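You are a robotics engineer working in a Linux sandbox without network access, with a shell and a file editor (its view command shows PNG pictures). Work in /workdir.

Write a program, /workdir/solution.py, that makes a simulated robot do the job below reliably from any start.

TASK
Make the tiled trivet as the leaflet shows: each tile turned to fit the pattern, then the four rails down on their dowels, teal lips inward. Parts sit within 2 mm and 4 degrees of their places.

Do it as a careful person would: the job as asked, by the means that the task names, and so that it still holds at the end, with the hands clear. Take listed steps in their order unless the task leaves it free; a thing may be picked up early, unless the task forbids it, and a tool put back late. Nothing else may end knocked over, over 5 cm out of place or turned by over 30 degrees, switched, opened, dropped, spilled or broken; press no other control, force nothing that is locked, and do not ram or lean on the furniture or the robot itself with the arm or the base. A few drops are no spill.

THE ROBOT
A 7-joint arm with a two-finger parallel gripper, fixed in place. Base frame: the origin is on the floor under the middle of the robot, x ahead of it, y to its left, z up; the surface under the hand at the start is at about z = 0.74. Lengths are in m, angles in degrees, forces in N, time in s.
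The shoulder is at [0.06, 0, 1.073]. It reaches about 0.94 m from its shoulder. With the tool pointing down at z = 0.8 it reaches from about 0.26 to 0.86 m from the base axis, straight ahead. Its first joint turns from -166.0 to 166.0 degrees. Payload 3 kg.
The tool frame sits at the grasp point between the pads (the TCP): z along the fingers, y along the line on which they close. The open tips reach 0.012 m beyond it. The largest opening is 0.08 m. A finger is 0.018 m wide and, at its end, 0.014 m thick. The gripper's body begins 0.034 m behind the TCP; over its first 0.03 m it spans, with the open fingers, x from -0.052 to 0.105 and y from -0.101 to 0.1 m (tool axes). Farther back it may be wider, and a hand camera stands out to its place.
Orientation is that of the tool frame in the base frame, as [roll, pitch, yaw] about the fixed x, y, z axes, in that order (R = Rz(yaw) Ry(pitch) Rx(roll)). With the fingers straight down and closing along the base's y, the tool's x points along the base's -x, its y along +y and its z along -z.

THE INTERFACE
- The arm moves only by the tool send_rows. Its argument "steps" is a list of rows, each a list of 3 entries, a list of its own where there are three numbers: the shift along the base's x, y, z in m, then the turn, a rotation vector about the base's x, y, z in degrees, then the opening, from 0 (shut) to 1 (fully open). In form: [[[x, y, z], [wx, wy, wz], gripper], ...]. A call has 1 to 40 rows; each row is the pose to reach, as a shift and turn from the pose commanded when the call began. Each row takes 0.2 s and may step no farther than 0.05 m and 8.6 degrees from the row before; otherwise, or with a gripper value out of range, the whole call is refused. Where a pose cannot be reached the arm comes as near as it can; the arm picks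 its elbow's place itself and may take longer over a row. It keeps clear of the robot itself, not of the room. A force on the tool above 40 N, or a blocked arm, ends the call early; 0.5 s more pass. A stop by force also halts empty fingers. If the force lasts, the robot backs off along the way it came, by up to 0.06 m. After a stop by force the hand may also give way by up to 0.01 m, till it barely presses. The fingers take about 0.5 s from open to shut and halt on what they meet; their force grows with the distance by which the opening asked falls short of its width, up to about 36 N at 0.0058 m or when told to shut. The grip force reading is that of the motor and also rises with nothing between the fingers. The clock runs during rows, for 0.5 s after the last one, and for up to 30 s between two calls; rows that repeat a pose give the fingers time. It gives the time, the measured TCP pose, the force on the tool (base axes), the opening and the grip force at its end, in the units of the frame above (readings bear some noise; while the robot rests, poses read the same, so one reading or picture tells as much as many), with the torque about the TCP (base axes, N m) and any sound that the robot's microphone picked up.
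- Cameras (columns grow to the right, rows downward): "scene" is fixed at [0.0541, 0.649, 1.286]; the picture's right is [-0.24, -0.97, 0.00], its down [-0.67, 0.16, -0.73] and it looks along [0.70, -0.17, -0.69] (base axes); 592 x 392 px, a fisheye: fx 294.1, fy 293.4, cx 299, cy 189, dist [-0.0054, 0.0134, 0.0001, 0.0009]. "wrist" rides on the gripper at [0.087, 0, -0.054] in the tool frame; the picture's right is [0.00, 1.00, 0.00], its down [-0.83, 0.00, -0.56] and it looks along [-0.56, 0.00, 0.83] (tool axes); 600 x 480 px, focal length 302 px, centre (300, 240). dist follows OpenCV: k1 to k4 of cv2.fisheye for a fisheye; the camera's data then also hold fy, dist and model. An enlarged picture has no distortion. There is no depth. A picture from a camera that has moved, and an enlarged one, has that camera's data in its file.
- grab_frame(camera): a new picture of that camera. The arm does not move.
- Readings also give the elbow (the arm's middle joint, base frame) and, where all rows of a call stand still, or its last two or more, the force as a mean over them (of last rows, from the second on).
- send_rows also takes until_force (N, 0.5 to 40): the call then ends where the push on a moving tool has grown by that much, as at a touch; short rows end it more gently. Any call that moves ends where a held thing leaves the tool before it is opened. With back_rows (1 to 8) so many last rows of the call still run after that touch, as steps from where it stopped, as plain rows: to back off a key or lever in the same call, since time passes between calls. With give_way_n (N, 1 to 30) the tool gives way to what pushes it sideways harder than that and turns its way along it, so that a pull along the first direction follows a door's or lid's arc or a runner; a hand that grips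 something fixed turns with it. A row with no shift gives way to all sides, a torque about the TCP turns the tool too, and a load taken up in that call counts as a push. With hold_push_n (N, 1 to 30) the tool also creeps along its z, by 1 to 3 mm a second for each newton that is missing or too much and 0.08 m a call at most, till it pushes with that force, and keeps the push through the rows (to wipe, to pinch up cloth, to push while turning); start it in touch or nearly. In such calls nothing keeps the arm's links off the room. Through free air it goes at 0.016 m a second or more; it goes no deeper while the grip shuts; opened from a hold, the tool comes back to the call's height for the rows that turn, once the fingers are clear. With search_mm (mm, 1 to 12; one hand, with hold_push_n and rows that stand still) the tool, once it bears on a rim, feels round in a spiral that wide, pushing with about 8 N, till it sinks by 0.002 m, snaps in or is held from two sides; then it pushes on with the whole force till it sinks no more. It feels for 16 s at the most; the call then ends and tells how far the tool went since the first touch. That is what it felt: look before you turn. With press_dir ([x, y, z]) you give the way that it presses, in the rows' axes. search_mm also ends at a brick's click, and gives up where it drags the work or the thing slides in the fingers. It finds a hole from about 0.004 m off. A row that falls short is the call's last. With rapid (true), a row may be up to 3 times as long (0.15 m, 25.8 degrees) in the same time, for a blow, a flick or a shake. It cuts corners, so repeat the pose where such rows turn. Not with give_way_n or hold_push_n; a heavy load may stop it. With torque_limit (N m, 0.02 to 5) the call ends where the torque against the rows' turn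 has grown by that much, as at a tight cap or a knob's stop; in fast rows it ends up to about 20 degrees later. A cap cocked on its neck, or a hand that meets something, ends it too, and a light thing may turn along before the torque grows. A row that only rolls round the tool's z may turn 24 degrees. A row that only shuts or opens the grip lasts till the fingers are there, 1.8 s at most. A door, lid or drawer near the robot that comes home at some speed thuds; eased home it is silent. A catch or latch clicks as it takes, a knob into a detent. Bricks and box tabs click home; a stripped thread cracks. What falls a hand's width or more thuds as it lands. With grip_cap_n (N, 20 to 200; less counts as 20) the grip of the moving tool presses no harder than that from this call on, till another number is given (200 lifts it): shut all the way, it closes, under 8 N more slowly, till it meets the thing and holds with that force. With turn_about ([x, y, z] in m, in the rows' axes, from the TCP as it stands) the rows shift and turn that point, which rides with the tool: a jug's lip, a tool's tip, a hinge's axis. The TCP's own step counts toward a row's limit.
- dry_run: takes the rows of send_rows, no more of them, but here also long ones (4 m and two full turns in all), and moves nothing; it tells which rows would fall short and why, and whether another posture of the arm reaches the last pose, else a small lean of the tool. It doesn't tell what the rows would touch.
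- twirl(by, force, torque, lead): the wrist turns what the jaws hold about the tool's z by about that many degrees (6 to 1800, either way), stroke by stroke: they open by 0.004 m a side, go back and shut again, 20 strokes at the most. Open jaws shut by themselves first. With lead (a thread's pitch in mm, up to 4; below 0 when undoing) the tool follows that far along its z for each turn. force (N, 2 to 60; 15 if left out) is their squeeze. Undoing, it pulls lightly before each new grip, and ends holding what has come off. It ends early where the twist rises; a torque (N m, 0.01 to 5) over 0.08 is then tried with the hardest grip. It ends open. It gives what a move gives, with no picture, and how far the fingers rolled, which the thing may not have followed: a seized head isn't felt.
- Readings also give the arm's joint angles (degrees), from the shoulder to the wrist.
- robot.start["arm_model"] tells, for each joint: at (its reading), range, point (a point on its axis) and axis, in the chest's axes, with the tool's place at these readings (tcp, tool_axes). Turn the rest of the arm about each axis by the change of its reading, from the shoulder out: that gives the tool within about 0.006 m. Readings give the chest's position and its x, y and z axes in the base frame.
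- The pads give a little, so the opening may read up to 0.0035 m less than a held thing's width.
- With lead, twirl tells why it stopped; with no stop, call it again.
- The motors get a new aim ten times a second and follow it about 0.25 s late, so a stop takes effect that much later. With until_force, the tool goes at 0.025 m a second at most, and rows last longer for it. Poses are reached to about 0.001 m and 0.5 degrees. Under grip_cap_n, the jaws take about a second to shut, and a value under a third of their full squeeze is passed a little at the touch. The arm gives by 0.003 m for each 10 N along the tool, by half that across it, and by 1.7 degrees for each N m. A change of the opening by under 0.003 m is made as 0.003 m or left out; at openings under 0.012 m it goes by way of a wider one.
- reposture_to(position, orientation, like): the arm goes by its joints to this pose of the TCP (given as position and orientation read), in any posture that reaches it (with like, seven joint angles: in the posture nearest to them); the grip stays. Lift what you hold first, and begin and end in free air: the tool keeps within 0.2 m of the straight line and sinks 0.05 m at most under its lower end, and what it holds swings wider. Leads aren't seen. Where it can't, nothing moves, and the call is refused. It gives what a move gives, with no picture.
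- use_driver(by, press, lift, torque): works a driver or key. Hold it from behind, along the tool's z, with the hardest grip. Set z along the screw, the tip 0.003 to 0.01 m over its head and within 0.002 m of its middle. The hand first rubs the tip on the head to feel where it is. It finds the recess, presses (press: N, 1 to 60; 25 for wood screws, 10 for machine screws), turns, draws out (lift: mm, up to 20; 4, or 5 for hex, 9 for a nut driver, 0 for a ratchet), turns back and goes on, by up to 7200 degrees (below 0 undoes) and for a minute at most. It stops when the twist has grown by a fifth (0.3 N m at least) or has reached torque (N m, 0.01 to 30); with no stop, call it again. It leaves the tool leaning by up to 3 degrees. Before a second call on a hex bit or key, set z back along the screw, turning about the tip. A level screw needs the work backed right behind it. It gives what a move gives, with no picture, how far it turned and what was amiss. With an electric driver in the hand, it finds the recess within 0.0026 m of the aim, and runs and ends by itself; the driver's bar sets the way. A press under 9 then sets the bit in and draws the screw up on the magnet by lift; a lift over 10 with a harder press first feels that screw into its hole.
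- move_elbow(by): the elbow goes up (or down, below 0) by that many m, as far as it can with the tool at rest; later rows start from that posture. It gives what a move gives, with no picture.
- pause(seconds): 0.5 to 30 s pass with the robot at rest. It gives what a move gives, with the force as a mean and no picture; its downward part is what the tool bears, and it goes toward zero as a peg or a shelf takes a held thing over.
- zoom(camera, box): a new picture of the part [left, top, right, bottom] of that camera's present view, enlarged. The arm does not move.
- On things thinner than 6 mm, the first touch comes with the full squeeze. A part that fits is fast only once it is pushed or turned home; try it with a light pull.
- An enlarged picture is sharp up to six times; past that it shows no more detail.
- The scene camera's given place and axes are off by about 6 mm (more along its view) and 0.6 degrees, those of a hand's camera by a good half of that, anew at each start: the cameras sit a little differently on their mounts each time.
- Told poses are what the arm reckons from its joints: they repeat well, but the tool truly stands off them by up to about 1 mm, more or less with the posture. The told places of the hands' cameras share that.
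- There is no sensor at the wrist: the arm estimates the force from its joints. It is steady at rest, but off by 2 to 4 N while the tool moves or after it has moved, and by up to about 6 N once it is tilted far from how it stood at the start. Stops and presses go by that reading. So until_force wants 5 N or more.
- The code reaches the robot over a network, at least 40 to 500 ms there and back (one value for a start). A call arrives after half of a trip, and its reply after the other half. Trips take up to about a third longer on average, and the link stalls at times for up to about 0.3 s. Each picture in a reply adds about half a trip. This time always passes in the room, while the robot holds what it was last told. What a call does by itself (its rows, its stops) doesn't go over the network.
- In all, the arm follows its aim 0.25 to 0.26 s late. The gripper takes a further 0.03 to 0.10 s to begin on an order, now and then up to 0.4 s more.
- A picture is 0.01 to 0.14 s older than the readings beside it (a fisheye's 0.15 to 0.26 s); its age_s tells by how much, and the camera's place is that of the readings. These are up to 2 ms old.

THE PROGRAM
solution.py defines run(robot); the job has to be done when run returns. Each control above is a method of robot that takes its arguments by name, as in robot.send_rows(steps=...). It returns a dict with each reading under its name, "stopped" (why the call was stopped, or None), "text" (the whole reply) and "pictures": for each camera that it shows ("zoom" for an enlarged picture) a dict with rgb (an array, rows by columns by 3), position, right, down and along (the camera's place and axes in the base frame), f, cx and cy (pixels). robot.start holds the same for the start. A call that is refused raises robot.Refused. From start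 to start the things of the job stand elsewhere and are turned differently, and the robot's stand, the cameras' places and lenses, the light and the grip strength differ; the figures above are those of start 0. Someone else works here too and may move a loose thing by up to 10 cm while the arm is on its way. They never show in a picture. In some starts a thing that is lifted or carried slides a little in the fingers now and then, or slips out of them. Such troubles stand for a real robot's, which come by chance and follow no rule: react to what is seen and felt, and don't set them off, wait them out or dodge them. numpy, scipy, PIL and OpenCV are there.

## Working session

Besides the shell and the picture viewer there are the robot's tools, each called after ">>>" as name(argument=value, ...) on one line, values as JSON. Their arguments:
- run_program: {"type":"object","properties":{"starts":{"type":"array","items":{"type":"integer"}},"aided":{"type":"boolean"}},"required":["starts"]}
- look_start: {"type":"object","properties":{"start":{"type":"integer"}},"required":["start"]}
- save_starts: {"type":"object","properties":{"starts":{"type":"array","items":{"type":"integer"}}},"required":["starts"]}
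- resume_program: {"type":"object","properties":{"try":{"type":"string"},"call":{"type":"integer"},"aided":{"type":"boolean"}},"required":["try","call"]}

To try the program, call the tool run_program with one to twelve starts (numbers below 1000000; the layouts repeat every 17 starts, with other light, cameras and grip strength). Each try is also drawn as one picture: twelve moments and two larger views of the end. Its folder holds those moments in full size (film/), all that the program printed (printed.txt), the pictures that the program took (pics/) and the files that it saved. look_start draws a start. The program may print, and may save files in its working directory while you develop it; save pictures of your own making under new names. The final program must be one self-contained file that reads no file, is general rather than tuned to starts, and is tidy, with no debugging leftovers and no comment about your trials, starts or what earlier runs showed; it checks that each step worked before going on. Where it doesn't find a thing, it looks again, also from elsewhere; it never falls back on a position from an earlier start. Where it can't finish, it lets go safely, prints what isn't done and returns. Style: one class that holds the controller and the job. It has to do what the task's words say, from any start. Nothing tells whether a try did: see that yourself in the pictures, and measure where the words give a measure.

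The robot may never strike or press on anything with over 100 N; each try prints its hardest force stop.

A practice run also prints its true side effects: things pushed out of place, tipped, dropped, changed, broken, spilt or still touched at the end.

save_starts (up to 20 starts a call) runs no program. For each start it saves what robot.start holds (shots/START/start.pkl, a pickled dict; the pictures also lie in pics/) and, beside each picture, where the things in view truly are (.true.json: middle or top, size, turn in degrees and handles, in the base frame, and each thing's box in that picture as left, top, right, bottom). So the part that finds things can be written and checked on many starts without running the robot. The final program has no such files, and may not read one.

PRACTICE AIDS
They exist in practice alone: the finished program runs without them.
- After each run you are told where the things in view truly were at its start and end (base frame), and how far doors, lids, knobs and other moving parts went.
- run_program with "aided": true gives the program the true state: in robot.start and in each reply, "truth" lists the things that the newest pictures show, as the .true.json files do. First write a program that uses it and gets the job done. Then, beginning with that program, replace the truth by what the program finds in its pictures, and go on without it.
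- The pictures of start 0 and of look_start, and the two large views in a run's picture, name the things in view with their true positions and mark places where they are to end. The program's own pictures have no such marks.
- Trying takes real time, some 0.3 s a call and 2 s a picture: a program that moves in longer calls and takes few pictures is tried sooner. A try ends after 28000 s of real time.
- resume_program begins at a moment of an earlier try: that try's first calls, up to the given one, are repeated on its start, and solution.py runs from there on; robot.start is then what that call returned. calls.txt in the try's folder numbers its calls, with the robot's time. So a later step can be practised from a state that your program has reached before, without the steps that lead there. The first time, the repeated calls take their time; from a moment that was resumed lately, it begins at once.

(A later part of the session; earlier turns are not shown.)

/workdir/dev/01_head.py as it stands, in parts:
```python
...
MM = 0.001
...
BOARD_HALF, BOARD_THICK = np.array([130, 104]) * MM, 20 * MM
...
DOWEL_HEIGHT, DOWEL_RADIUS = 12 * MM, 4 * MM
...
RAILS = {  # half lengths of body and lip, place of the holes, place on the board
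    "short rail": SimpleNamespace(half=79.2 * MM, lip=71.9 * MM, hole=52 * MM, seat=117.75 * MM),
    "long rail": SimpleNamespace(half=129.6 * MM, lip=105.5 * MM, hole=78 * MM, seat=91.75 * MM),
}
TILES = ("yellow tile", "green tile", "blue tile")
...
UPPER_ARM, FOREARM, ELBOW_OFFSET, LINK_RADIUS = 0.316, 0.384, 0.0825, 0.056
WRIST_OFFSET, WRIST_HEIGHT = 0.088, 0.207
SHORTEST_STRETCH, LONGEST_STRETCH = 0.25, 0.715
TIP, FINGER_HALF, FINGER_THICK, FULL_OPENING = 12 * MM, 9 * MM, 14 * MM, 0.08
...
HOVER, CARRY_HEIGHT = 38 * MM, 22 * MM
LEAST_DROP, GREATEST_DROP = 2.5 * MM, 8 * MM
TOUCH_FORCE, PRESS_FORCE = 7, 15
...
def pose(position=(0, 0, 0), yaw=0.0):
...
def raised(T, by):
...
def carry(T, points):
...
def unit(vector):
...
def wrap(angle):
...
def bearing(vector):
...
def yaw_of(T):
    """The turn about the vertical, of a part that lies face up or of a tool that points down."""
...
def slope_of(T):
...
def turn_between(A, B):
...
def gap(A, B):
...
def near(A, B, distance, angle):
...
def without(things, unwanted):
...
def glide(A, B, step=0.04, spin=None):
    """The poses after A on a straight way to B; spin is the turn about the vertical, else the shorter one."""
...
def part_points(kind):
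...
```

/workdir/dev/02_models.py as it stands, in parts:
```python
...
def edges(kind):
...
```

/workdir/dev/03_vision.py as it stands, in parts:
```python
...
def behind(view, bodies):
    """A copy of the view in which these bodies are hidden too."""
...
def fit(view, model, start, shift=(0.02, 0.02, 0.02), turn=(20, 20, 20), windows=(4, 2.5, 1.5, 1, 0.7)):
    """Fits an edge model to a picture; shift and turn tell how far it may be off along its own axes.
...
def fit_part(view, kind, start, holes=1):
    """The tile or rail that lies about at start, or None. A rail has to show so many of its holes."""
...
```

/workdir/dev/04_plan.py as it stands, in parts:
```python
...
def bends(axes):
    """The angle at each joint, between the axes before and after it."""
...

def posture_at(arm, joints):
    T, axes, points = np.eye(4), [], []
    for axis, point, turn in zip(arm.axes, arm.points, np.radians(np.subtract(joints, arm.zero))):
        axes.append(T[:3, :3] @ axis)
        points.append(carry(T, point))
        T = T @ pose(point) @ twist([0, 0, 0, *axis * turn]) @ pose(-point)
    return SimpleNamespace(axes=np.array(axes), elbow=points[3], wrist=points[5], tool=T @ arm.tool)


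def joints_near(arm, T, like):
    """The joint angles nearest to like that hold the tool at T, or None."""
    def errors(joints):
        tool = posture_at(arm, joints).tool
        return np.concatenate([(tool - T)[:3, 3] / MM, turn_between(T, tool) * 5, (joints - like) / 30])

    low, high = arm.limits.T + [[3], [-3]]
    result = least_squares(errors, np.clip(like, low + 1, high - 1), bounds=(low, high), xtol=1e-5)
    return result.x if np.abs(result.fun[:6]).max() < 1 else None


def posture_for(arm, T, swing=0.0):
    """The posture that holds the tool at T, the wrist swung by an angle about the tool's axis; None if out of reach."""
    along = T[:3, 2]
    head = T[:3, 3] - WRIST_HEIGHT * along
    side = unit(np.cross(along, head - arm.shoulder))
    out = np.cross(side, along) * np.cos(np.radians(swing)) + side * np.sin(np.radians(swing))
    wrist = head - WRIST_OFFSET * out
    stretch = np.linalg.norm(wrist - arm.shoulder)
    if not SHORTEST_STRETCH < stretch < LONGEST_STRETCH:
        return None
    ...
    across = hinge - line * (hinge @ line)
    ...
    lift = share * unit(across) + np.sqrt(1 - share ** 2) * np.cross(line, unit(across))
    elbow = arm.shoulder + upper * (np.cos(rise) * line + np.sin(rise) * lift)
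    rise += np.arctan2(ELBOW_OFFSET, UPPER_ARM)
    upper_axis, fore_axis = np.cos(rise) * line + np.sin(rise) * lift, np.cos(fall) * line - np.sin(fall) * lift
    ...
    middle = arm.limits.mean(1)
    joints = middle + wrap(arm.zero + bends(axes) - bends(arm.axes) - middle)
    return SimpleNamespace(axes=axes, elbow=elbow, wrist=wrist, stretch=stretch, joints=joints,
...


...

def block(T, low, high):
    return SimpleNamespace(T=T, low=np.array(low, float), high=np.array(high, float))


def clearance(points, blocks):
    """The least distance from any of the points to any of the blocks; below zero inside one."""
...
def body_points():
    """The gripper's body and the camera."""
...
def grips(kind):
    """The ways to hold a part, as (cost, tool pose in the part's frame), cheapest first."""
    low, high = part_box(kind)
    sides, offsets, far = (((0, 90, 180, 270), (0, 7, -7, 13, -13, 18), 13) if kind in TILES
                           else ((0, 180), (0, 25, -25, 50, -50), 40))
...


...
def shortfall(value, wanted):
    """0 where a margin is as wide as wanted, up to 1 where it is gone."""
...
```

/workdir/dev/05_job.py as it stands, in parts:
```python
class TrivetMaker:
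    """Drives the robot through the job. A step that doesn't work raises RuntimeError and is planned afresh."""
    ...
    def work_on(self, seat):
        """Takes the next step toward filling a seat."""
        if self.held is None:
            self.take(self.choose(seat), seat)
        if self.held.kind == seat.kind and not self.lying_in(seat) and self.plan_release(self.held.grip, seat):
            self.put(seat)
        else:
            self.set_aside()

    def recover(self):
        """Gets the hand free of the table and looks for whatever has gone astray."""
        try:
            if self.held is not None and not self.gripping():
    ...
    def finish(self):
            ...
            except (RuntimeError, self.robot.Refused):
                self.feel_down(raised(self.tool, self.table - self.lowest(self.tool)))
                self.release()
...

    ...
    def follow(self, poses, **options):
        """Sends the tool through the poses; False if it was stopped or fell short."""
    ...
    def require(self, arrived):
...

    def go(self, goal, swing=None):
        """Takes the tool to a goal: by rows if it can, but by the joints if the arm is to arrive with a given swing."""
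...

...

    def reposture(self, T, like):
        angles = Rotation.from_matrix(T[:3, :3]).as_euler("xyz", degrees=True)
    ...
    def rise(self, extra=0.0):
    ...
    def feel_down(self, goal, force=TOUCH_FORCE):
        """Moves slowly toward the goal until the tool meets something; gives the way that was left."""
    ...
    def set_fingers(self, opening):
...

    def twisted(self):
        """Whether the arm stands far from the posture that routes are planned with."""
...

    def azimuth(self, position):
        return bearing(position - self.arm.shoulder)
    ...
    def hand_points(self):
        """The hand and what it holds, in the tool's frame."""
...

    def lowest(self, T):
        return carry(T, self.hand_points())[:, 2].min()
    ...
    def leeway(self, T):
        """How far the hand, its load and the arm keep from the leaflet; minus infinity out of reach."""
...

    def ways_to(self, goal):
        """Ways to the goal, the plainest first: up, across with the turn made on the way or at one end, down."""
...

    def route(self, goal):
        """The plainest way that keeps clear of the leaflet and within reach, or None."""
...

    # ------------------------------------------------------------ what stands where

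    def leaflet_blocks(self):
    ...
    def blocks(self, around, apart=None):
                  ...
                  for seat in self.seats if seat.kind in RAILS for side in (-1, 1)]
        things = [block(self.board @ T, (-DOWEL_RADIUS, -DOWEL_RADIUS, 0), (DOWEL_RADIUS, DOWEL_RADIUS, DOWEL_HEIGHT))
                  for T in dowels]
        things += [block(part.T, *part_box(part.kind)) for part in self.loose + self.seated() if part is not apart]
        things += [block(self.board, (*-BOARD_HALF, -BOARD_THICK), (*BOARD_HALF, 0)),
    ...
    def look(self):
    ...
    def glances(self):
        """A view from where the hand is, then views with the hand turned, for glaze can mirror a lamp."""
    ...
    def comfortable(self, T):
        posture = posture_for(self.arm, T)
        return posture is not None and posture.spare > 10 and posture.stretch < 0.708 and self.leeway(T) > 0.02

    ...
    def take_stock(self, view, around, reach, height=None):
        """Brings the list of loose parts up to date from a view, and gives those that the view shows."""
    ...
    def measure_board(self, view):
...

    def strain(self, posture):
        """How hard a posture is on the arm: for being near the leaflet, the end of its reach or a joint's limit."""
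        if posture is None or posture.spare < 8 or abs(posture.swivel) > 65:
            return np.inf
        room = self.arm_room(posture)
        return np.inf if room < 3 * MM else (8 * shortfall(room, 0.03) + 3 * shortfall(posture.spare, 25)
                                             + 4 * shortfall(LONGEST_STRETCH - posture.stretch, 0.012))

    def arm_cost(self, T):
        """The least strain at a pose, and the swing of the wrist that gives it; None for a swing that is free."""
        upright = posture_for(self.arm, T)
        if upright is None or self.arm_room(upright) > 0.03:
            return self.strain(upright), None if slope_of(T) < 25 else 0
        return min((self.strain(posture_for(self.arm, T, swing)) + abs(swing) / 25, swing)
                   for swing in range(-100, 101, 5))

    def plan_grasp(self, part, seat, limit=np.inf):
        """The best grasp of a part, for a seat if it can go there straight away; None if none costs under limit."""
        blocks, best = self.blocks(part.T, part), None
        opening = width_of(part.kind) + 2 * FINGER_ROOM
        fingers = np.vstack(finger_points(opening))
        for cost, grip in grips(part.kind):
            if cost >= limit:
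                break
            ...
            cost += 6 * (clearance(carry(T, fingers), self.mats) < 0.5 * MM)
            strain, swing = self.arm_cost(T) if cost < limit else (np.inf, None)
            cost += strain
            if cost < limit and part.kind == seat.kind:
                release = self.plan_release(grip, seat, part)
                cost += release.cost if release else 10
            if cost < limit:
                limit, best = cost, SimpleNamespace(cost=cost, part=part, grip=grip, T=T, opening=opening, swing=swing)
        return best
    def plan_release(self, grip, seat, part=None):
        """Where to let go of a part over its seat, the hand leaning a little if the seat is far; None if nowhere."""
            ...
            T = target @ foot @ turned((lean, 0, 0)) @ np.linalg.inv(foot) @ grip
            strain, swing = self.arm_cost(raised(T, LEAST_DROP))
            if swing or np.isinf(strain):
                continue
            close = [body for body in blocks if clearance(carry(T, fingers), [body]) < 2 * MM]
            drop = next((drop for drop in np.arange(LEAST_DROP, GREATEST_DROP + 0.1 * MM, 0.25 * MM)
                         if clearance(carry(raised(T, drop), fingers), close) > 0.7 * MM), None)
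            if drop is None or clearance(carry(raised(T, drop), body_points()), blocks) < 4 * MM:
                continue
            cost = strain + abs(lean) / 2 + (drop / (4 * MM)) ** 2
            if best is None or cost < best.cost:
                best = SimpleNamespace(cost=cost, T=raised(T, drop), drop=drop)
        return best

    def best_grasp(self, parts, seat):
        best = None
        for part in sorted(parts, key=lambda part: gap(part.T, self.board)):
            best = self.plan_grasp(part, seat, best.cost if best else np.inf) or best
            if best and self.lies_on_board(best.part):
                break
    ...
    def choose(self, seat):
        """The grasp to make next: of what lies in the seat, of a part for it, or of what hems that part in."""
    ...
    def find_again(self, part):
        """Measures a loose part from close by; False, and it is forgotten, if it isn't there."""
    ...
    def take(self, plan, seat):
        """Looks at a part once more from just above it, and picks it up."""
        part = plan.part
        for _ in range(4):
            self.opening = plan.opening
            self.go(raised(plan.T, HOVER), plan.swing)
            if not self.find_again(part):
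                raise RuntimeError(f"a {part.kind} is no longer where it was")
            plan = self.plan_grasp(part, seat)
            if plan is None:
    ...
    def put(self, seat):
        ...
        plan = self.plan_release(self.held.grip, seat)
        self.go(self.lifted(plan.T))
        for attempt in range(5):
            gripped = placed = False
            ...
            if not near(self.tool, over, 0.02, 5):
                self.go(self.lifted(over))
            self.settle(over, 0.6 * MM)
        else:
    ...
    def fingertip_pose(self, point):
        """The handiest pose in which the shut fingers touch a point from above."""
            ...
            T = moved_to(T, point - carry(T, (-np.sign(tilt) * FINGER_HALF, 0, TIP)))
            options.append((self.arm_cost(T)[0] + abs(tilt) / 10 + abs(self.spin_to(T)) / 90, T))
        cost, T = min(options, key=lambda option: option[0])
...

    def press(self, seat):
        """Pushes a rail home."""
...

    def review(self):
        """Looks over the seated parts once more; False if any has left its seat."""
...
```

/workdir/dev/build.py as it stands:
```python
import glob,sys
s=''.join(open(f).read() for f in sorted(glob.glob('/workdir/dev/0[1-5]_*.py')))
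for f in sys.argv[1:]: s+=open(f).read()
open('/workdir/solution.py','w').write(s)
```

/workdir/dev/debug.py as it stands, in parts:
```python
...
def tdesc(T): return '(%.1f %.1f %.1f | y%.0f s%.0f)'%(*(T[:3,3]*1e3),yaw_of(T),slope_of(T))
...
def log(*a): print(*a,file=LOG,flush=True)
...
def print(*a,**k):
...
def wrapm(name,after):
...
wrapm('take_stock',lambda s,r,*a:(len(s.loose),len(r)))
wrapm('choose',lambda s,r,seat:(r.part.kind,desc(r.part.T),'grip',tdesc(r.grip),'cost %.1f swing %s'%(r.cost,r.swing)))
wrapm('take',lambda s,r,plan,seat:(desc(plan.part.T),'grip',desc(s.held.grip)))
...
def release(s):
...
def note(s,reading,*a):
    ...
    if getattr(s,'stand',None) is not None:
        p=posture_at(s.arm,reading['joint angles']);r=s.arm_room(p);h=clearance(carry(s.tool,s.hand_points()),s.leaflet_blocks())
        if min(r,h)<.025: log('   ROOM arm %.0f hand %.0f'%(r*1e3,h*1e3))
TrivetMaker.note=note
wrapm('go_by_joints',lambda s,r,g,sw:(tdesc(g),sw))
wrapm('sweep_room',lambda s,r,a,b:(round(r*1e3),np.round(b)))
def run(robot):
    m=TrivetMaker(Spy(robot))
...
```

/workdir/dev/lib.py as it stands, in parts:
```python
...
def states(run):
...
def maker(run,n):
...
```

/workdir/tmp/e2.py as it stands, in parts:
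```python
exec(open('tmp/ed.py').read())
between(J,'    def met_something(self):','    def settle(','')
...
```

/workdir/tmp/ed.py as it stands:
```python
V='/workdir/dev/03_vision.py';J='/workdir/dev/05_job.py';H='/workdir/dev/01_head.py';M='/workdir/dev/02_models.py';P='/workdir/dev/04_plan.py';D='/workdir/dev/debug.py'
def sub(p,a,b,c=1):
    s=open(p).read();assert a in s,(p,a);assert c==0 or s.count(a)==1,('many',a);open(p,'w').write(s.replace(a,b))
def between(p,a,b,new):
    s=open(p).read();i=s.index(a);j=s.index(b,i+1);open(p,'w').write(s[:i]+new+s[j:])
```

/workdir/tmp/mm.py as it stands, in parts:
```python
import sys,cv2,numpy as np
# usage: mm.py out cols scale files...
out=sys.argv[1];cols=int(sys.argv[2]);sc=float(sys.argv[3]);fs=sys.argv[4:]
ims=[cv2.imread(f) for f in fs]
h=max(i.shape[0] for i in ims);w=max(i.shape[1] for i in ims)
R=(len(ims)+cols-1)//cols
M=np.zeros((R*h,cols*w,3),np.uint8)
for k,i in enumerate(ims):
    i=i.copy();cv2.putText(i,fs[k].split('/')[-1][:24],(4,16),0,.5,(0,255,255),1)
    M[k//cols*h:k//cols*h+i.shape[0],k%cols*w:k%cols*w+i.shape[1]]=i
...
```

```bash
cd /workdir
cat > tmp/e3.py <<'E'
exec(open('tmp/ed.py').read())
between(P,'def posture_at(','def posture_for(','''def posture_at(arm, joints):
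    """The arm at these joint angles. Swivel is the elbow's lean, spare the least way of any joint to its limit."""
    T, axes, points = np.eye(4), np.empty((7, 3)), np.empty((7, 3))
    for joint, turn in enumerate(np.radians(joints - arm.zero)):
        axes[joint], points[joint] = T[:3, :3] @ arm.axes[joint], carry(T, arm.points[joint])
        T[:3, :3] = cv2.Rodrigues(axes[joint] * turn)[0] @ T[:3, :3]
        T[:3, 3] = points[joint] - T[:3, :3] @ arm.points[joint]
    elbow, wrist = points[3] - arm.shoulder, points[5] - arm.shoulder
    side = unit([-wrist[1], wrist[0], 0.0])
    return SimpleNamespace(joints=joints, axes=axes, points=points, tool=T @ arm.tool, stretch=np.linalg.norm(wrist),
                           swivel=bearing([elbow @ np.cross(unit(wrist), side), elbow @ side]),
                           spare=np.minimum(joints - arm.limits[:, 0], arm.limits[:, 1] - joints).min())


def postures_along(arm, posture, way):
    """The postures in which the arm follows the poses, turning its joints as little as it can; None if it can't."""
    postures = []
    for T in way:
        for _ in range(3):
            slopes = np.hstack([np.cross(posture.axes, posture.tool[:3, 3] - posture.points), posture.axes]).T
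            error = np.append((T - posture.tool)[:3, 3], np.radians(turn_between(posture.tool, T)))
            posture = posture_at(arm, posture.joints + np.degrees(np.linalg.pinv(slopes) @ error))
        if posture.spare < 3 or posture.stretch > LONGEST_STRETCH + 2 * MM or not near(posture.tool, T, MM, 0.5):
            return None
        postures.append(posture)
    return postures


''')
between(P,'    elbow = arm.shoulder + upper * (np.cos(rise)','    rise += np.arctan2','')
between(P,'    joints = middle + wrap(arm.zero','def block(','''    return posture_at(arm, middle + wrap(arm.zero + bends(axes) - bends(arm.axes) - middle))


def link_balls(arm, posture):
    """The middles of balls of LINK_RADIUS that fill the arm's links."""
    upper, hinge, fore, wrist_hinge, along = posture.axes[2:]
    elbow, wrist = posture.points[[3, 5]]
    knuckle = elbow + np.outer([-1, 0, 1], hinge) * LINK_RADIUS
    balls = [knuckle + share * (end - knuckle) for share in np.linspace(0, 1, 4)
             for end in (arm.shoulder + 0.22 * upper, wrist - 0.28 * fore)]
    return np.vstack(balls + [
        wrist - np.outer([0, 0.07, 0.14, 0.21], fore),
        wrist - np.outer([0, 0.05, 0.1, 0.15], fore) + np.outer([0.07, 0.07, 0.06, 0.05], wrist_hinge),
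        wrist + WRIST_OFFSET * np.cross(along, wrist_hinge) + np.outer([0, 0.04, 0.08], along)])


''')
sub(P,"(0, 7, -7, 13, -13, 18), 13)","(0, 7, -7, 12, -12, 16, -16, 19), 14)")
between(J,'    def go(self, goal, swing=None):','    def reposture(','''    def go(self, goal, planned=None):
        """Takes the tool to a goal, from where the arm can move straight on into the planned posture."""
        planned = planned or self.best_posture(goal)
        if planned is None:
            raise RuntimeError("a place is out of reach")
        now = self.posture()
        wanted = np.clip(min(self.room(now), self.room(planned)) - 3 * MM, 0.0, 0.02)
        for way in self.ways_to(goal):
            postures = postures_along(self.arm, now, way + glide(goal, planned.tool))
            if (postures and self.strain(postures[-1]) < self.strain(planned) + 1
                    and all(self.room(posture) > wanted for posture in postures)):
                if self.follow(way) or self.reading["stopped"]:
                    return self.require(not self.reading["stopped"])
                break
        return self.go_by_joints(goal, planned, wanted)

    def go_by_joints(self, goal, planned, wanted):
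        """Lifts the hand, turns the joints to the planned posture above the goal, and comes down to it."""
        for extra in (0.03, 0.08, 0.16, 0.3):
            self.rise(extra)
            above = self.lifted(goal, extra)
            ascent = postures_along(self.arm, planned, glide(planned.tool, above))
            if not ascent:
                continue
            start, end = self.posture().joints, ascent[-1].joints
            sweep = [posture_at(self.arm, joints) for joints in np.linspace(start, end, 41)]
            if all(self.room(posture) > wanted and self.headroom(posture.tool) > 0 for posture in sweep):
                for joints in np.linspace(start, end, int(np.abs(end - start).max() / 80) + 2)[1:-1]:
                    self.reposture(posture_at(self.arm, joints).tool, joints)
                self.reposture(above, end)
                return self.require(near(above, goal, MM, 1) or self.follow(glide(self.tool, goal, 0.02)))
        raise RuntimeError("there is no free way to go")

''')
between(J,'    def twisted(self):','    def azimuth(','''    def posture(self):
        return posture_at(self.arm, np.array(self.reading["joint angles"]))

''')
between(J,'    def lowest(self, T):','    def ways_to(','''    def headroom(self, T):
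        """How much higher the hand and its load are than they must be to pass over everything on the table."""
        return carry(T, self.hand_points())[:, 2].min() - self.table - BOARD_THICK - CARRY_HEIGHT

    def lifted(self, T, extra=0.0):
        return raised(T, max(0.0, extra - self.headroom(T)))

    def arm_room(self, posture):
        return clearance(link_balls(self.arm, posture), self.leaflet_blocks()) - LINK_RADIUS

    def room(self, posture):
        """How far the arm, the hand and its load keep from the leaflet."""
        return min(self.arm_room(posture), clearance(carry(posture.tool, self.hand_points()), self.leaflet_blocks()))

''')
between(J,'    def route(self, goal):','    # ------------------------------------------------------------ what stands where','')
sub(J,"self.feel_down(raised(self.tool, self.table - self.lowest(self.tool)))","self.feel_down(raised(self.tool, -self.headroom(self.tool) - BOARD_THICK - CARRY_HEIGHT))")
sub(J,"posture.stretch < 0.708 and self.leeway(T) > 0.02","posture.stretch < 0.708 and self.room(posture) > 0.02")
between(J,'    def strain(self, posture):','    def plan_grasp(','''    def strain(self, posture):
        """How hard a posture is on the arm: for being near the leaflet, the end of its reach or a joint's limit."""
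        if posture is None or posture.spare < 8 or abs(posture.swivel) > 65:
            return np.inf
        room = self.arm_room(posture)
        if room < 3 * MM:
            return np.inf
        return (8 * shortfall(room, 0.03) + 4 * shortfall(LONGEST_STRETCH - posture.stretch, 0.012)
                + 3 * shortfall(posture.spare, 20) + (posture.swivel / 35) ** 2)

    def best_posture(self, T):
        """The posture that holds the tool at T with least strain, or None."""
        best = posture_for(self.arm, T)
        if best is not None and self.strain(best) > 1:
            best = min((posture_for(self.arm, T, swing) for swing in range(-90, 91, 5)), key=self.strain)
        return best if np.isfinite(self.strain(best)) else None

''')
sub(J,'''            strain, swing = self.arm_cost(T) if cost < limit else (np.inf, None)
            cost += strain
''','''            posture = self.best_posture(T) if cost < limit else None
            cost += self.strain(posture)
''')
sub(J,"limit, best = cost, SimpleNamespace(cost=cost, part=part, grip=grip, T=T, opening=opening, swing=swing)","limit = cost\n                best = SimpleNamespace(cost=cost, part=part, grip=grip, T=T, opening=opening, posture=posture)")
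sub(J,'''            strain, swing = self.arm_cost(raised(T, LEAST_DROP))
            if swing or np.isinf(strain):
                continue
''','')
sub(J,'''            cost = strain + abs(lean) / 2 + (drop / (4 * MM)) ** 2
            if best is None or cost < best.cost:
                best = SimpleNamespace(cost=cost, T=raised(T, drop), drop=drop)
''','''            posture = self.best_posture(raised(T, drop))
            cost = self.strain(posture) + abs(lean) / 2 + (drop / (4 * MM)) ** 2
            if cost < (best.cost if best else np.inf):
                best = SimpleNamespace(cost=cost, T=raised(T, drop), drop=drop, posture=posture)
''')
sub(J,'''        things = [block(self.board @ T, (-DOWEL_RADIUS, -DOWEL_RADIUS, 0), (DOWEL_RADIUS, DOWEL_RADIUS, DOWEL_HEIGHT))
                  for T in dowels]
''','''        berth = DOWEL_RADIUS + MM
        things = [block(self.board @ T, (-berth, -berth, 0), (berth, berth, DOWEL_HEIGHT + 3 * MM)) for T in dowels]
''')
sub(J,'''        for _ in range(4):
            self.opening = plan.opening
            self.go(raised(plan.T, HOVER), plan.swing)
            if not self.find_again(part):
                raise RuntimeError(f"a {part.kind} is no longer where it was")
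''','''        for attempt in range(4):
            self.opening = plan.opening
            self.go(raised(plan.T, HOVER), plan.posture)
            if attempt:
                self.take_stock(self.look(), part.T[:3, 3], 0.1, part.T[2, 3])
            elif not self.find_again(part):
                raise RuntimeError(f"a {part.kind} is no longer where it was")
''')
sub(J,"        self.go(self.lifted(plan.T))\n","        self.go(self.lifted(plan.T), plan.posture)\n")
sub(J,"                self.go(self.lifted(over))\n","                self.go(self.lifted(over), plan.posture)\n")
sub(J,"self.arm_cost(T)[0] + abs(tilt)","self.strain(posture_for(self.arm, T)) + abs(tilt)")
between(J,'    def press(self, seat):','    def review(','''    def touch(self, T, force):
        """Comes down with shut fingers on what should lie at the fingertips of pose T."""
        self.opening = 0.0
        self.go(raised(T, 0.012), self.best_posture(T))
        self.feel_down(raised(T, -7 * MM), force)

    def back_off(self):
        self.require(self.follow(glide(self.tool, raised(self.tool, HOVER), 0.02)))
        self.set_fingers(FULL_OPENING / 2)

    def press(self, seat):
        """Pushes a rail home."""
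        self.touch(self.fingertip_pose(carry(self.board, seat.place[:3, 3])), PRESS_FORCE)
        self.back_off()

    def nudge(self, part, seat):
        """Slides a tile that rests on a rib or a neighbour into its pocket, under the fingertips."""
        target = self.board @ seat.place
        end = self.fingertip_pose(target[:3, 3])
        self.touch(part.T @ np.linalg.inv(target) @ end, TOUCH_FORCE)
        beyond = pose(unit((target - part.T)[:3, 3] * [1, 1, 0]) * MM)
        self.follow(glide(self.tool, beyond @ end, MM), hold_push_n=TOUCH_FORCE)
        self.back_off()

    def sits_well(self, seat, T):
        off = np.linalg.inv(self.board @ seat.place) @ T
        return max(np.linalg.norm(off[:2, 3]), abs(off[2, 3])) < 1.8 * MM and max(slope_of(off), abs(yaw_of(off))) < 2.2

    def nearly_in(self, seat, part):
        return part.kind == seat.kind and near(part.T, self.board @ seat.place, 0.012, 20)

    def look_at_seat(self, seat):
        """The part that lies in or on a seat and the view that shows it."""
        for view in self.glances():
            if self.measure_board(behind(view, [carry(self.board @ seat.place, part_points(seat.kind) * 1.1)])):
                part = fit_part(view, seat.kind, self.board @ seat.place)
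                if part is not None:
                    return part, view
        raise RuntimeError("it is not to be seen in its place")

    def check_seat(self, seat):
        """Takes a seat for filled if its part is seen to sit well, after a nudge or two if need be."""
        part, view = self.look_at_seat(seat)
        for _ in range(3):
            if self.sits_well(seat, part.T) or seat.kind in RAILS or not self.nearly_in(seat, part):
                break
            self.nudge(part, seat)
            part, view = self.look_at_seat(seat)
        if not self.sits_well(seat, part.T):
            self.loose.append(part)
            raise RuntimeError("it didn't settle into its place")
        flat = fit(view, edges(seat.kind), self.board @ seat.place, (3 * MM, 3 * MM, 0.1 * MM), (0.01, 0.01, 3),
                   (2.5, 1, 0.7))
        seat.taken = np.linalg.inv(self.board) @ flat.T
        print(f"{seat.kind}: in place")

''')
sub(J,'''        if self.held is None:
            self.take(self.choose(seat), seat)
''','''        if self.held is None:
            stray = next((part for part in self.loose if self.nearly_in(seat, part)), None)
            if stray and (self.sits_well(seat, stray.T) or not self.plan_grasp(stray, seat)):
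                self.loose = without(self.loose, [stray])
                self.opening = FULL_OPENING / 2
                self.go(raised(self.fingertip_pose(stray.T[:3, 3]), HOVER))
                self.check_seat(seat)
                return
            self.take(self.choose(seat), seat)
''')
sub(D,"'cost %.1f swing %s'%(r.cost,r.swing)","'cost %.1f q %s'%(r.cost,np.round(r.posture.joints))")
sub(D,"wrapm('go_by_joints',lambda s,r,g,sw:(tdesc(g),sw))\nwrapm('sweep_room',lambda s,r,a,b:(round(r*1e3),np.round(b)))\n","wrapm('go_by_joints',lambda s,r,g,p,w:(tdesc(g),np.round(p.joints),w))\nwrapm('nudge',lambda s,r,*a:r)\n")
sub(D,"p=posture_at(s.arm,reading['joint angles'])","p=s.posture()")
E
python tmp/e3.py; grep -n "swing\|leeway\|lowest\|twisted\|arm_cost" dev/05_job.py; cat > tmp/b5.py <<'E'
exec(open('/workdir/dev/lib.py').read())
def test(run,n):
    m,v=maker(run,n);print(run,n)
    for seat in m.seats:
        if seat.taken is None:
            t=time.time();p=m.best_grasp([q for q in m.loose if q.kind==seat.kind],seat)
            if p is None: print(seat.kind,'NONE');seat.taken=seat.place;continue
            m.loose=without(m.loose,[p.part]);r=m.plan_release(p.grip,seat);seat.taken=seat.place
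            print(seat.kind,np.round(p.part.T[:2,3]*1e3),'grip',np.round(p.grip[:2,3]*1e3),'s%.0f cost %.1f'%(slope_of(p.grip),p.cost),np.round(p.posture.joints),'room %.0f'%(m.room(p.posture)*1e3),r and 'drop %.1f lean %.0f'%(r.drop*1e3,slope_of(r.T@np.linalg.inv(p.grip))),'cpu %.1f'%(time.time()-t))
for run in sys.argv[1:]:
    S=states(run);ns=[n for n in S if len(pickle.loads(S[n]['state'])['mats'])]
    test(run,ns[0])
E
python tmp/b5.py 017_start35 017_start36 017_start38 017_start43
```

```text
499:            best = min((posture_for(self.arm, T, swing) for swing in range(-90, 91, 5)), key=self.strain)
017_start35 28
yellow tile [ 702. -417.] grip [0. 0.] s0 cost 0.4 [-33.  63.  -0.  63.  -0.  54. -57.] room 78 drop 2.5 lean 0 cpu 0.2
yellow tile [ 574. -389.] grip [0. 0.] s0 cost 0.7 [ -37.   43.   -0.  104.   -0.   34. -125.] room 56 drop 2.5 lean 0 cpu 0.1
green tile [ 652. -233.] grip [0. 0.] s0 cost 0.7 [ -21.   42.   -0.  106.   -0.   33. -108.] room 122 drop 2.5 lean 0 cpu 0.5
green tile [ 729. -311.] grip [0. 0.] s0 cost 0.7 [ -25.   57.   -0.   75.   -0.   48. -113.] room 114 drop 2.5 lean 0 cpu 0.4
green tile [ 653. -311.] grip [0. 0.] s0 cost 0.7 [ -28.   46.   -0.   97.   -0.   37. -118.] room 123 drop 2.5 lean 0 cpu 0.3
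green tile [ 730. -233.] grip [0. 0.] s0 cost 2.0 [-19.  52.  -0.  85.  -0.  43. -21.] room 143 drop 5.5 lean 0 cpu 1.9
green tile [ 497. -233.] grip [0. 0.] s0 cost 1.2 [ -51.   29.   19.  135.  -28.   20. -186.] room 33 drop 2.5 lean 0 cpu 0.2
green tile [ 854. -365.] grip [-12.   0.] s45 cost 24.6 [-18.  77.  -9.  51.  69.  17. 108.] room 31 None cpu 1.0
blue tile [ 575. -311.] grip [ -0. -16.] s0 cost 3.3 [-32.  36.  -0. 117.  -0.  27. -35.] room 40 drop 5.5 lean 0 cpu 17.1
blue tile [ 575. -233.] grip [-16.   0.] s0 cost 3.3 [-25.  32.  -0. 125.  -0.  23. -25.] room 42 drop 5.5 lean 0 cpu 9.9
blue tile [ 497. -311.] grip [16. -0.] s0 cost 4.4 [ -72.   39.   34.  123.  -44.   31. -187.] room 45 drop 5.5 lean 0 cpu 6.1
blue tile [ 497. -389.] grip [-16.   0.] s0 cost 5.2 [ -79.   47.   38.  112.  -47.   38. -193.] room 37 drop 5.5 lean 0 cpu 4.0
short rail [626. 247.] grip [0. 3.] s0 cost 0.5 [ 23.  39.  -0. 111.  -0.  31.  15.] room 277 drop 2.5 lean 0 cpu 0.1
short rail [610. 365.] grip [0. 3.] s0 cost 0.9 [ 33.  44.  -0. 100.  -0.  36.  26.] room 291 drop 2.5 lean 0 cpu 0.1
long rail [635. 187.] grip [0. 3.] s0 cost 0.5 [ 18.  37.  -0. 114.  -0.  29.  10.] room 268 drop 2.5 lean 0 cpu 0.1
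long rail [618. 306.] grip [0. 3.] s0 cost 0.5 [ 28.  41.  -0. 106.  -0.  33.  21.] room 284 drop 2.5 lean 0 cpu 0.1
017_start36 28
yellow tile [ 569. -382.] grip [0. 0.] s0 cost 0.4 [-37.  42.  -0. 106.   0.  33. -35.] room 51 drop 2.5 lean 0 cpu 0.1
yellow tile [ 683. -416.] grip [0. 0.] s0 cost 0.6 [-34.  60.  -0.  70.   0.  50. -81.] room 99 drop 2.5 lean 0 cpu 0.1
green tile [ 722. -212.] grip [0. 0.] s0 cost 0.8 [-18.  50.  -0.  90.   0.  40.  65.] room 156 drop 2.5 lean 0 cpu 0.7
green tile [ 648. -305.] grip [0. 0.] s0 cost 0.8 [-27.  45.  -0.  99.   0.  36.  62.] room 118 drop 2.5 lean 0 cpu 0.6
green tile [ 648. -227.] grip [0. 0.] s0 cost 0.8 [ -21.   41.   -0.  107.    0.   32. -108.] room 116 drop 2.5 lean 0 cpu 0.4
green tile [ 726. -305.] grip [0. 0.] s0 cost 1.9 [-25.  57.  -0.  77.   0.  46. -22.] room 118 drop 5.5 lean 0 cpu 1.8
green tile [ 489. -184.] grip [-0. -7.] s0 cost 3.2 [ 30.  36. -39. 141.  40.  11.  97.] room 15 drop 5.5 lean 0 cpu 1.3
green tile [ 780. -367.] grip [ -0. -19.] s20 cost 10.7 [ -42.   69.   23.   60.  -24.   47. -197.] room 33 drop 7.5 lean 0 cpu 1.7
blue tile [ 570. -305.] grip [ -0. -16.] s0 cost 3.2 [-32.  35.  -0. 119.   0.  26. -34.] room 36 drop 5.5 lean 0 cpu 13.2
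blue tile [ 570. -226.] grip [-16.   0.] s0 cost 3.2 [-25.  32.  -0. 127.   0.  22. -24.] room 36 drop 5.5 lean 0 cpu 8.0
blue tile [ 492. -382.] grip [16.  0.] s0 cost 5.1 [  3.  47. -43. 118.  54.  38. 100.] room 16 drop 5.5 lean 0 cpu 5.3
blue tile [ 488. -266.] grip [ 0. 19.] s10 cost 5.5 [-11.  31. -16. 129.   0.  27. -55.] room 15 drop 5.7 lean 0 cpu 1.7
short rail [634. 356.] grip [0. 3.] s0 cost 0.4 [32. 47. -0. 96.  0. 38. 22.] room 284 drop 2.5 lean 0 cpu 0.1
short rail [654. 238.] grip [0. 3.] s0 cost 0.9 [ 22.  42.  -0. 105.   0.  33.  12.] room 267 drop 2.5 lean 0 cpu 0.1
long rail [644. 298.] grip [0. 3.] s0 cost 0.4 [ 27.  44.  -0. 101.   0.  35.  17.] room 276 drop 2.5 lean 0 cpu 0.1
long rail [664. 179.] grip [0. 3.] s0 cost 0.4 [ 16.  41.  -0. 107.   0.  32.   7.] room 257 drop 2.5 lean 0 cpu 0.1
017_start38 33
yellow tile [640. 238.] grip [0. 0.] s0 cost 0.4 [  22.   40.   -0.  108.    0.   32. -111.] room 53 drop 2.5 lean 0 cpu 0.1
yellow tile [735. 267.] grip [0. 0.] s0 cost 1.1 [ 11.  60.  12.  72.   0.  55. -75.] room 93 drop 2.5 lean 0 cpu 0.2
green tile [720. 404.] grip [0. 0.] s0 cost 0.5 [ 31.  67.  -0.  58.   0.  56. -87.] room 62 drop 2.5 lean 0 cpu 0.7
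green tile [640. 348.] grip [0. 0.] s0 cost 0.4 [  31.   47.   -0.   95.    0.   38. -104.] room 120 drop 2.5 lean 0 cpu 0.6
green tile [593. 404.] grip [0. 0.] s0 cost 0.6 [  37.   46.   -0.   97.    0.   37. -145.] room 125 drop 2.5 lean 0 cpu 0.6
green tile [640. 459.] grip [0. 0.] s0 cost 1.9 [ 38.  58.  -0.  74.   0.  48. -99.] room 110 drop 5.5 lean 0 cpu 1.8
green tile [475. 293.] grip [0. 0.] s0 cost 0.8 [  35.   28.   -0.  134.    0.   18. -188.] room 31 drop 2.5 lean 0 cpu 0.8
green tile [748. 523.] grip [19.  0.] s45 cost 22.9 [  59.   82.  -36.   52.  -11.   28. -104.] room 19 None cpu 0.9
blue tile [529. 349.] grip [ 0. 16.] s0 cost 3.2 [ 38.  36.  -0. 118.   0.  26. -96.] room 54 drop 5.5 lean 0 cpu 11.7
blue tile [585. 293.] grip [16. -0.] s0 cost 3.3 [  28.   38.   -0.  113.    0.   29. -110.] room 53 drop 5.5 lean 0 cpu 8.1
blue tile [529. 238.] grip [16. -0.] s0 cost 3.7 [  10.   33.   15.  126.  -21.   23. -185.] room 42 drop 5.5 lean 0 cpu 2.8
blue tile [611. 152.] grip [ -0. -12.] s20 cost 18.0 [  4.  45.  10.  98.   0.  66. -20.] room 4 None cpu 0.6
short rail [232. 743.] grip [0. 3.] s0 cost 0.8 [77. 62. -0. 65.  0. 52. 33.] room 142 drop 2.5 lean 0 cpu 0.0
short rail [150. 830.] grip [25.  3.] s10 cost 4.3 [89. 73. -7. 47.  0. 53. 44.] room 161 drop 2.5 lean 0 cpu 0.3
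long rail [272. 699.] grip [0. 3.] s0 cost 0.8 [73. 55. -0. 78.  0. 46. 30.] room 156 drop 2.5 lean 0 cpu 0.2
long rail [191. 787.] grip [25.  3.] s0 cost 5.8 [  82.   67.   -0.   57.    0.   56. -142.] room 147 drop 5.0 lean 6 cpu 1.6
017_start43 33
yellow tile [800. 188.] grip [0. 0.] s0 cost 0.4 [  14.   63.   -0.   64.   -0.   53. -119.] room 80 drop 2.5 lean 0 cpu 0.2
yellow tile [775. 116.] grip [0. 0.] s0 cost 0.9 [  9.  55.  -0.  80.  -0.  45. -19.] room 56 drop 2.5 lean 0 cpu 0.2
green tile [688. 299.] grip [0. 0.] s0 cost 0.4 [  25.   50.   -0.   89.   -0.   40. -108.] room 116 drop 2.5 lean 0 cpu 0.1
green tile [729. 246.] grip [0. 0.] s0 cost 0.4 [  20.   53.   -0.   84.   -0.   43. -114.] room 109 drop 2.5 lean 0 cpu 0.1
green tile [741. 358.] grip [0. 0.] s0 cost 0.4 [  28.   65.   -0.   61.   -0.   54. -110.] room 71 drop 2.5 lean 0 cpu 0.1
green tile [578. 187.] grip [ 7. -0.] s0 cost 2.7 [   2.   35.   16.  123.  -22.   25. -188.] room 32 drop 5.5 lean 0 cpu 2.5
green tile [796. 302.] grip [0. 0.] s10 cost 1.9 [  29.   71.  -10.   51.   -0.   55. -108.] room 46 drop 2.5 lean 0 cpu 0.6
green tile [906. 214.] grip [-19.   0.] s40 cost 20.0 [  19.   74.   -6.   58.   18.   15. -180.] room 22 drop 7.5 lean 2 cpu 1.2
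blue tile [633. 243.] grip [ 0. 16.] s0 cost 3.2 [  24.   40.   -0.  110.   -0.   30. -111.] room 51 drop 5.5 lean 0 cpu 13.7
blue tile [689. 188.] grip [-16.   0.] s0 cost 3.2 [  18.   44.   -0.  103.   -0.   34. -120.] room 49 drop 5.5 lean 0 cpu 8.8
blue tile [634. 132.] grip [16. -0.] s0 cost 4.0 [ -18.   44.   31.  111.  -39.   35. -189.] room 33 drop 5.5 lean 0 cpu 5.8
blue tile [705.  74.] grip [ -0. -16.] s0 cost 5.5 [ -18.   50.   28.   97.  -34.   41. -199.] room 34 drop 5.5 lean 0 cpu 4.2
short rail [274. 702.] grip [0. 3.] s0 cost 0.8 [73. 56. -0. 77. -0. 47. 25.] room 260 drop 2.5 lean 0 cpu 0.1
short rail [410. 661.] grip [0. 3.] s0 cost 0.8 [62. 59. -0. 71. -0. 50. 15.] room 205 drop 2.5 lean 0 cpu 0.1
long rail [318. 662.] grip [0. 3.] s0 cost 0.8 [68. 52. -0. 85. -0. 43. 21.] room 252 drop 2.5 lean 0 cpu 0.1
long rail [407. 582.] grip [0. 3.] s0 cost 2.5 [59. 47. -0. 95. -0. 38. 11.] room 233 drop 2.5 lean 2 cpu 1.2
```

```bash
cd /workdir && cat > tmp/e4.py <<'E'
exec(open('tmp/ed.py').read())
sub(J,'''    def plan_grasp(self, part, seat, limit=np.inf):
        """The best grasp of a part, for a seat if it can go there straight away; None if none costs under limit."""
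''','''    def plan_grasp(self, part, seat, limit=np.inf, releases=None):
        """The best grasp of a part, for a seat if it can go there straight away; None if none costs under limit."""
        releases = {} if releases is None else releases
''')
sub(J,"        for cost, grip in grips(part.kind):\n","        for way, (cost, grip) in enumerate(grips(part.kind)):\n")
sub(J,'''                release = self.plan_release(grip, seat, part)
                cost += release.cost if release else 10
''','''                if way not in releases:
                    releases[way] = self.plan_release(grip, seat, part)
                cost += releases[way].cost if releases[way] else 10
''')
sub(J,'''        best = None
        for part in sorted(parts, key=lambda part: gap(part.T, self.board)):
            best = self.plan_grasp(part, seat, best.cost if best else np.inf) or best
''','''        best, releases = None, {}
        for part in sorted(parts, key=lambda part: gap(part.T, self.board)):
            best = self.plan_grasp(part, seat, best.cost if best else np.inf, releases) or best
''')
sub(J,'''            close = [body for body in blocks if clearance(carry(T, fingers), [body]) < 2 * MM]
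            drop = next((drop for drop in np.arange(LEAST_DROP, GREATEST_DROP + 0.1 * MM, 0.25 * MM)
                         if clearance(carry(raised(T, drop), fingers), close) > 0.7 * MM), None)
            if drop is None or clearance(carry(raised(T, drop), body_points()), blocks) < 4 * MM:
                continue
''','''            close = [body for body in blocks if clearance(carry(T, fingers), [body]) < 2 * MM]
            drop = next((drop for drop in np.arange(LEAST_DROP, GREATEST_DROP + 0.1 * MM, 0.5 * MM)
                         if clearance(carry(raised(T, drop), fingers), close) > 0.7 * MM), None)
            if drop is None or clearance(carry(raised(T, drop), body_points()), blocks) < 4 * MM:
                continue
''')
E
python tmp/e4.py; python tmp/b5.py 017_start35 | grep blue; cat > dev/inject.py <<'E'

# ---- injected faults, development only
FAULTS={0:(2.5,0,0),1:(0,-2.5,0),2:(0,0,5),3:(2,2,0),4:(4,0,0),5:(0,6,0),6:'drop',7:(-2,0,3),8:(2.5,0,0),9:(0,2.5,0),10:(-2.5,-2.5,0),11:(-7,0,0),12:(3,0,0),13:(0,-3,0),14:(0,0,2),15:'drop'}
_put=TrivetMaker.put;_pr=TrivetMaker.plan_release;NOW=[None];_go=TrivetMaker.go
def put(s,seat):
    i=[q is seat for q in s.seats].index(True);f=FAULTS.pop(i,None);log('FAULT',i,f)
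    if f=='drop':
        T=s.lifted(_pr(s,s.held.grip,seat).T);s.go(pose((.021,.017,0))@T);s.set_fingers(.08);s.set_fingers(0);s.require(True)
    NOW[0]=f
    try: _put(s,seat)
    finally: NOW[0]=None
def plan_release(s,grip,seat,part=None):
    p=_pr(s,grip,seat,part)
    if p and NOW[0]:
        G=s.board@seat.place;f=NOW[0];p.T=raised(G@pose((f[0]*MM,f[1]*MM,0),f[2])@np.linalg.inv(G)@p.T,max(0,(5.5*MM if seat.kind in TILES else 0)-p.drop));p.drop=max(p.drop,5.5*MM if seat.kind in TILES else 0)
    return p
_fd=TrivetMaker.feel_down
def feel_down(s,goal,force=TOUCH_FORCE):
    r=_fd(s,goal,force)
    if NOW[0] and s.held is not None and r>2*MM: log('forced release',r);return -9*MM
    return r
TrivetMaker.put=put;TrivetMaker.plan_release=plan_release;TrivetMaker.feel_down=feel_down
E
python dev/build.py dev/debug.py dev/inject.py
```

```text
blue tile [ 575. -311.] grip [ -0. -16.] s0 cost 3.3 [-32.  36.  -0. 117.  -0.  27. -35.] room 40 drop 5.5 lean 0 cpu 8.9
blue tile [ 575. -233.] grip [-16.   0.] s0 cost 3.3 [-25.  32.  -0. 125.  -0.  23. -25.] room 42 drop 5.5 lean 0 cpu 6.3
blue tile [ 497. -311.] grip [16. -0.] s0 cost 4.4 [ -72.   39.   34.  123.  -44.   31. -187.] room 45 drop 5.5 lean 0 cpu 4.3
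blue tile [ 497. -389.] grip [-16.   0.] s0 cost 5.2 [ -79.   47.   38.  112.  -47.   38. -193.] room 37 drop 5.5 lean 0 cpu 3.2
```

>>> run_program(starts=[30])

```text
start 30: the program ran to its end; ended at 1439 s after 485 calls; force stops 0; side effects: none; picture: runs/018_start30/film.png
truly, at the start (base frame, m): blue tile middle [0.493, -0.283, 0.754], turned 2.0 degrees; green tile middle [0.649, -0.205, 0.754], turned 0.0 degrees; green tile middle [0.649, -0.127, 0.754], turned 177.0 degrees; blue tile middle [0.57, -0.095, 0.754], turned -15.0 degrees; green tile middle [0.742, -0.318, 0.754], turned 93.0 degrees; yellow tile middle [0.571, -0.283, 0.754], turned -2.0 degrees; yellow tile middle [0.649, -0.283, 0.754], turned 88.0 degrees; green tile middle [0.727, -0.205, 0.754], turned -2.0 degrees; blue tile middle [0.567, -0.216, 0.754], turned 179.0 degrees; green tile middle [0.493, -0.127, 0.754], turned 88.0 degrees; green tile middle [0.745, -0.128, 0.754], turned -68.0 degrees; blue tile middle [0.493, -0.205, 0.754], turned -178.0 degrees; long rail middle [0.635, 0.307, 0.756], turned 175.0 degrees; long rail middle [0.645, 0.426, 0.756], turned 175.0 degrees; short rail middle [0.64, 0.366, 0.756], turned 175.0 degrees; short rail middle [0.65, 0.486, 0.756], turned 175.0 degrees
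truly, at the end (base frame, m): blue tile middle [0.752, 0.158, 0.765], turned 180.0 degrees; green tile middle [0.7, 0.002, 0.765], turned 0.0 degrees; green tile middle [0.7, 0.157, 0.765], turned 180.0 degrees; blue tile middle [0.752, 0.002, 0.765], turned 90.0 degrees; green tile middle [0.648, 0.106, 0.765], turned -90.0 degrees; yellow tile middle [0.7, 0.106, 0.765], turned -180.0 degrees; yellow tile middle [0.7, 0.053, 0.765], turned 0.0 degrees; green tile middle [0.648, 0.054, 0.765], turned -90.0 degrees; blue tile middle [0.649, 0.157, 0.765], turned -90.0 degrees; green tile middle [0.753, 0.106, 0.765], turned 90.0 degrees; green tile middle [0.752, 0.054, 0.765], turned 91.0 degrees; blue tile middle [0.648, 0.002, 0.765], turned 0.0 degrees; long rail middle [0.635, 0.307, 0.756], turned 175.0 degrees; long rail middle [0.645, 0.426, 0.756], turned 175.0 degrees; short rail middle [0.701, 0.194, 0.767], turned 180.0 degrees; short rail middle [0.699, -0.075, 0.747], turned 0.0 degrees
yellow tile: in place
yellow tile: in place
green tile: in place
green tile: in place
green tile: the green tile slipped out of the fingers
green tile: in place
green tile: the arm didn't get through (it fell short)
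green tile: in place
green tile: the green tile slipped out of the fingers
green tile: in place
green tile: in place
blue tile: in place
blue tile: in place
blue tile: in place
blue tile: the arm didn't get through (it fell short)
blue tile: in place
short rail: in place
short rail: it is not to be seen in its place
short rail: none is to be seen
short rail: none is to be seen
short rail: none is to be seen
short rail: none is to be seen
short rail: none is to be seen
short rail: none is to be seen
short rail: none is to be seen
short rail: none is to be seen
short rail: none is to be seen
Stopped: a short rail could not be put in its place. Not in place: short rail, long rail, long rail
```

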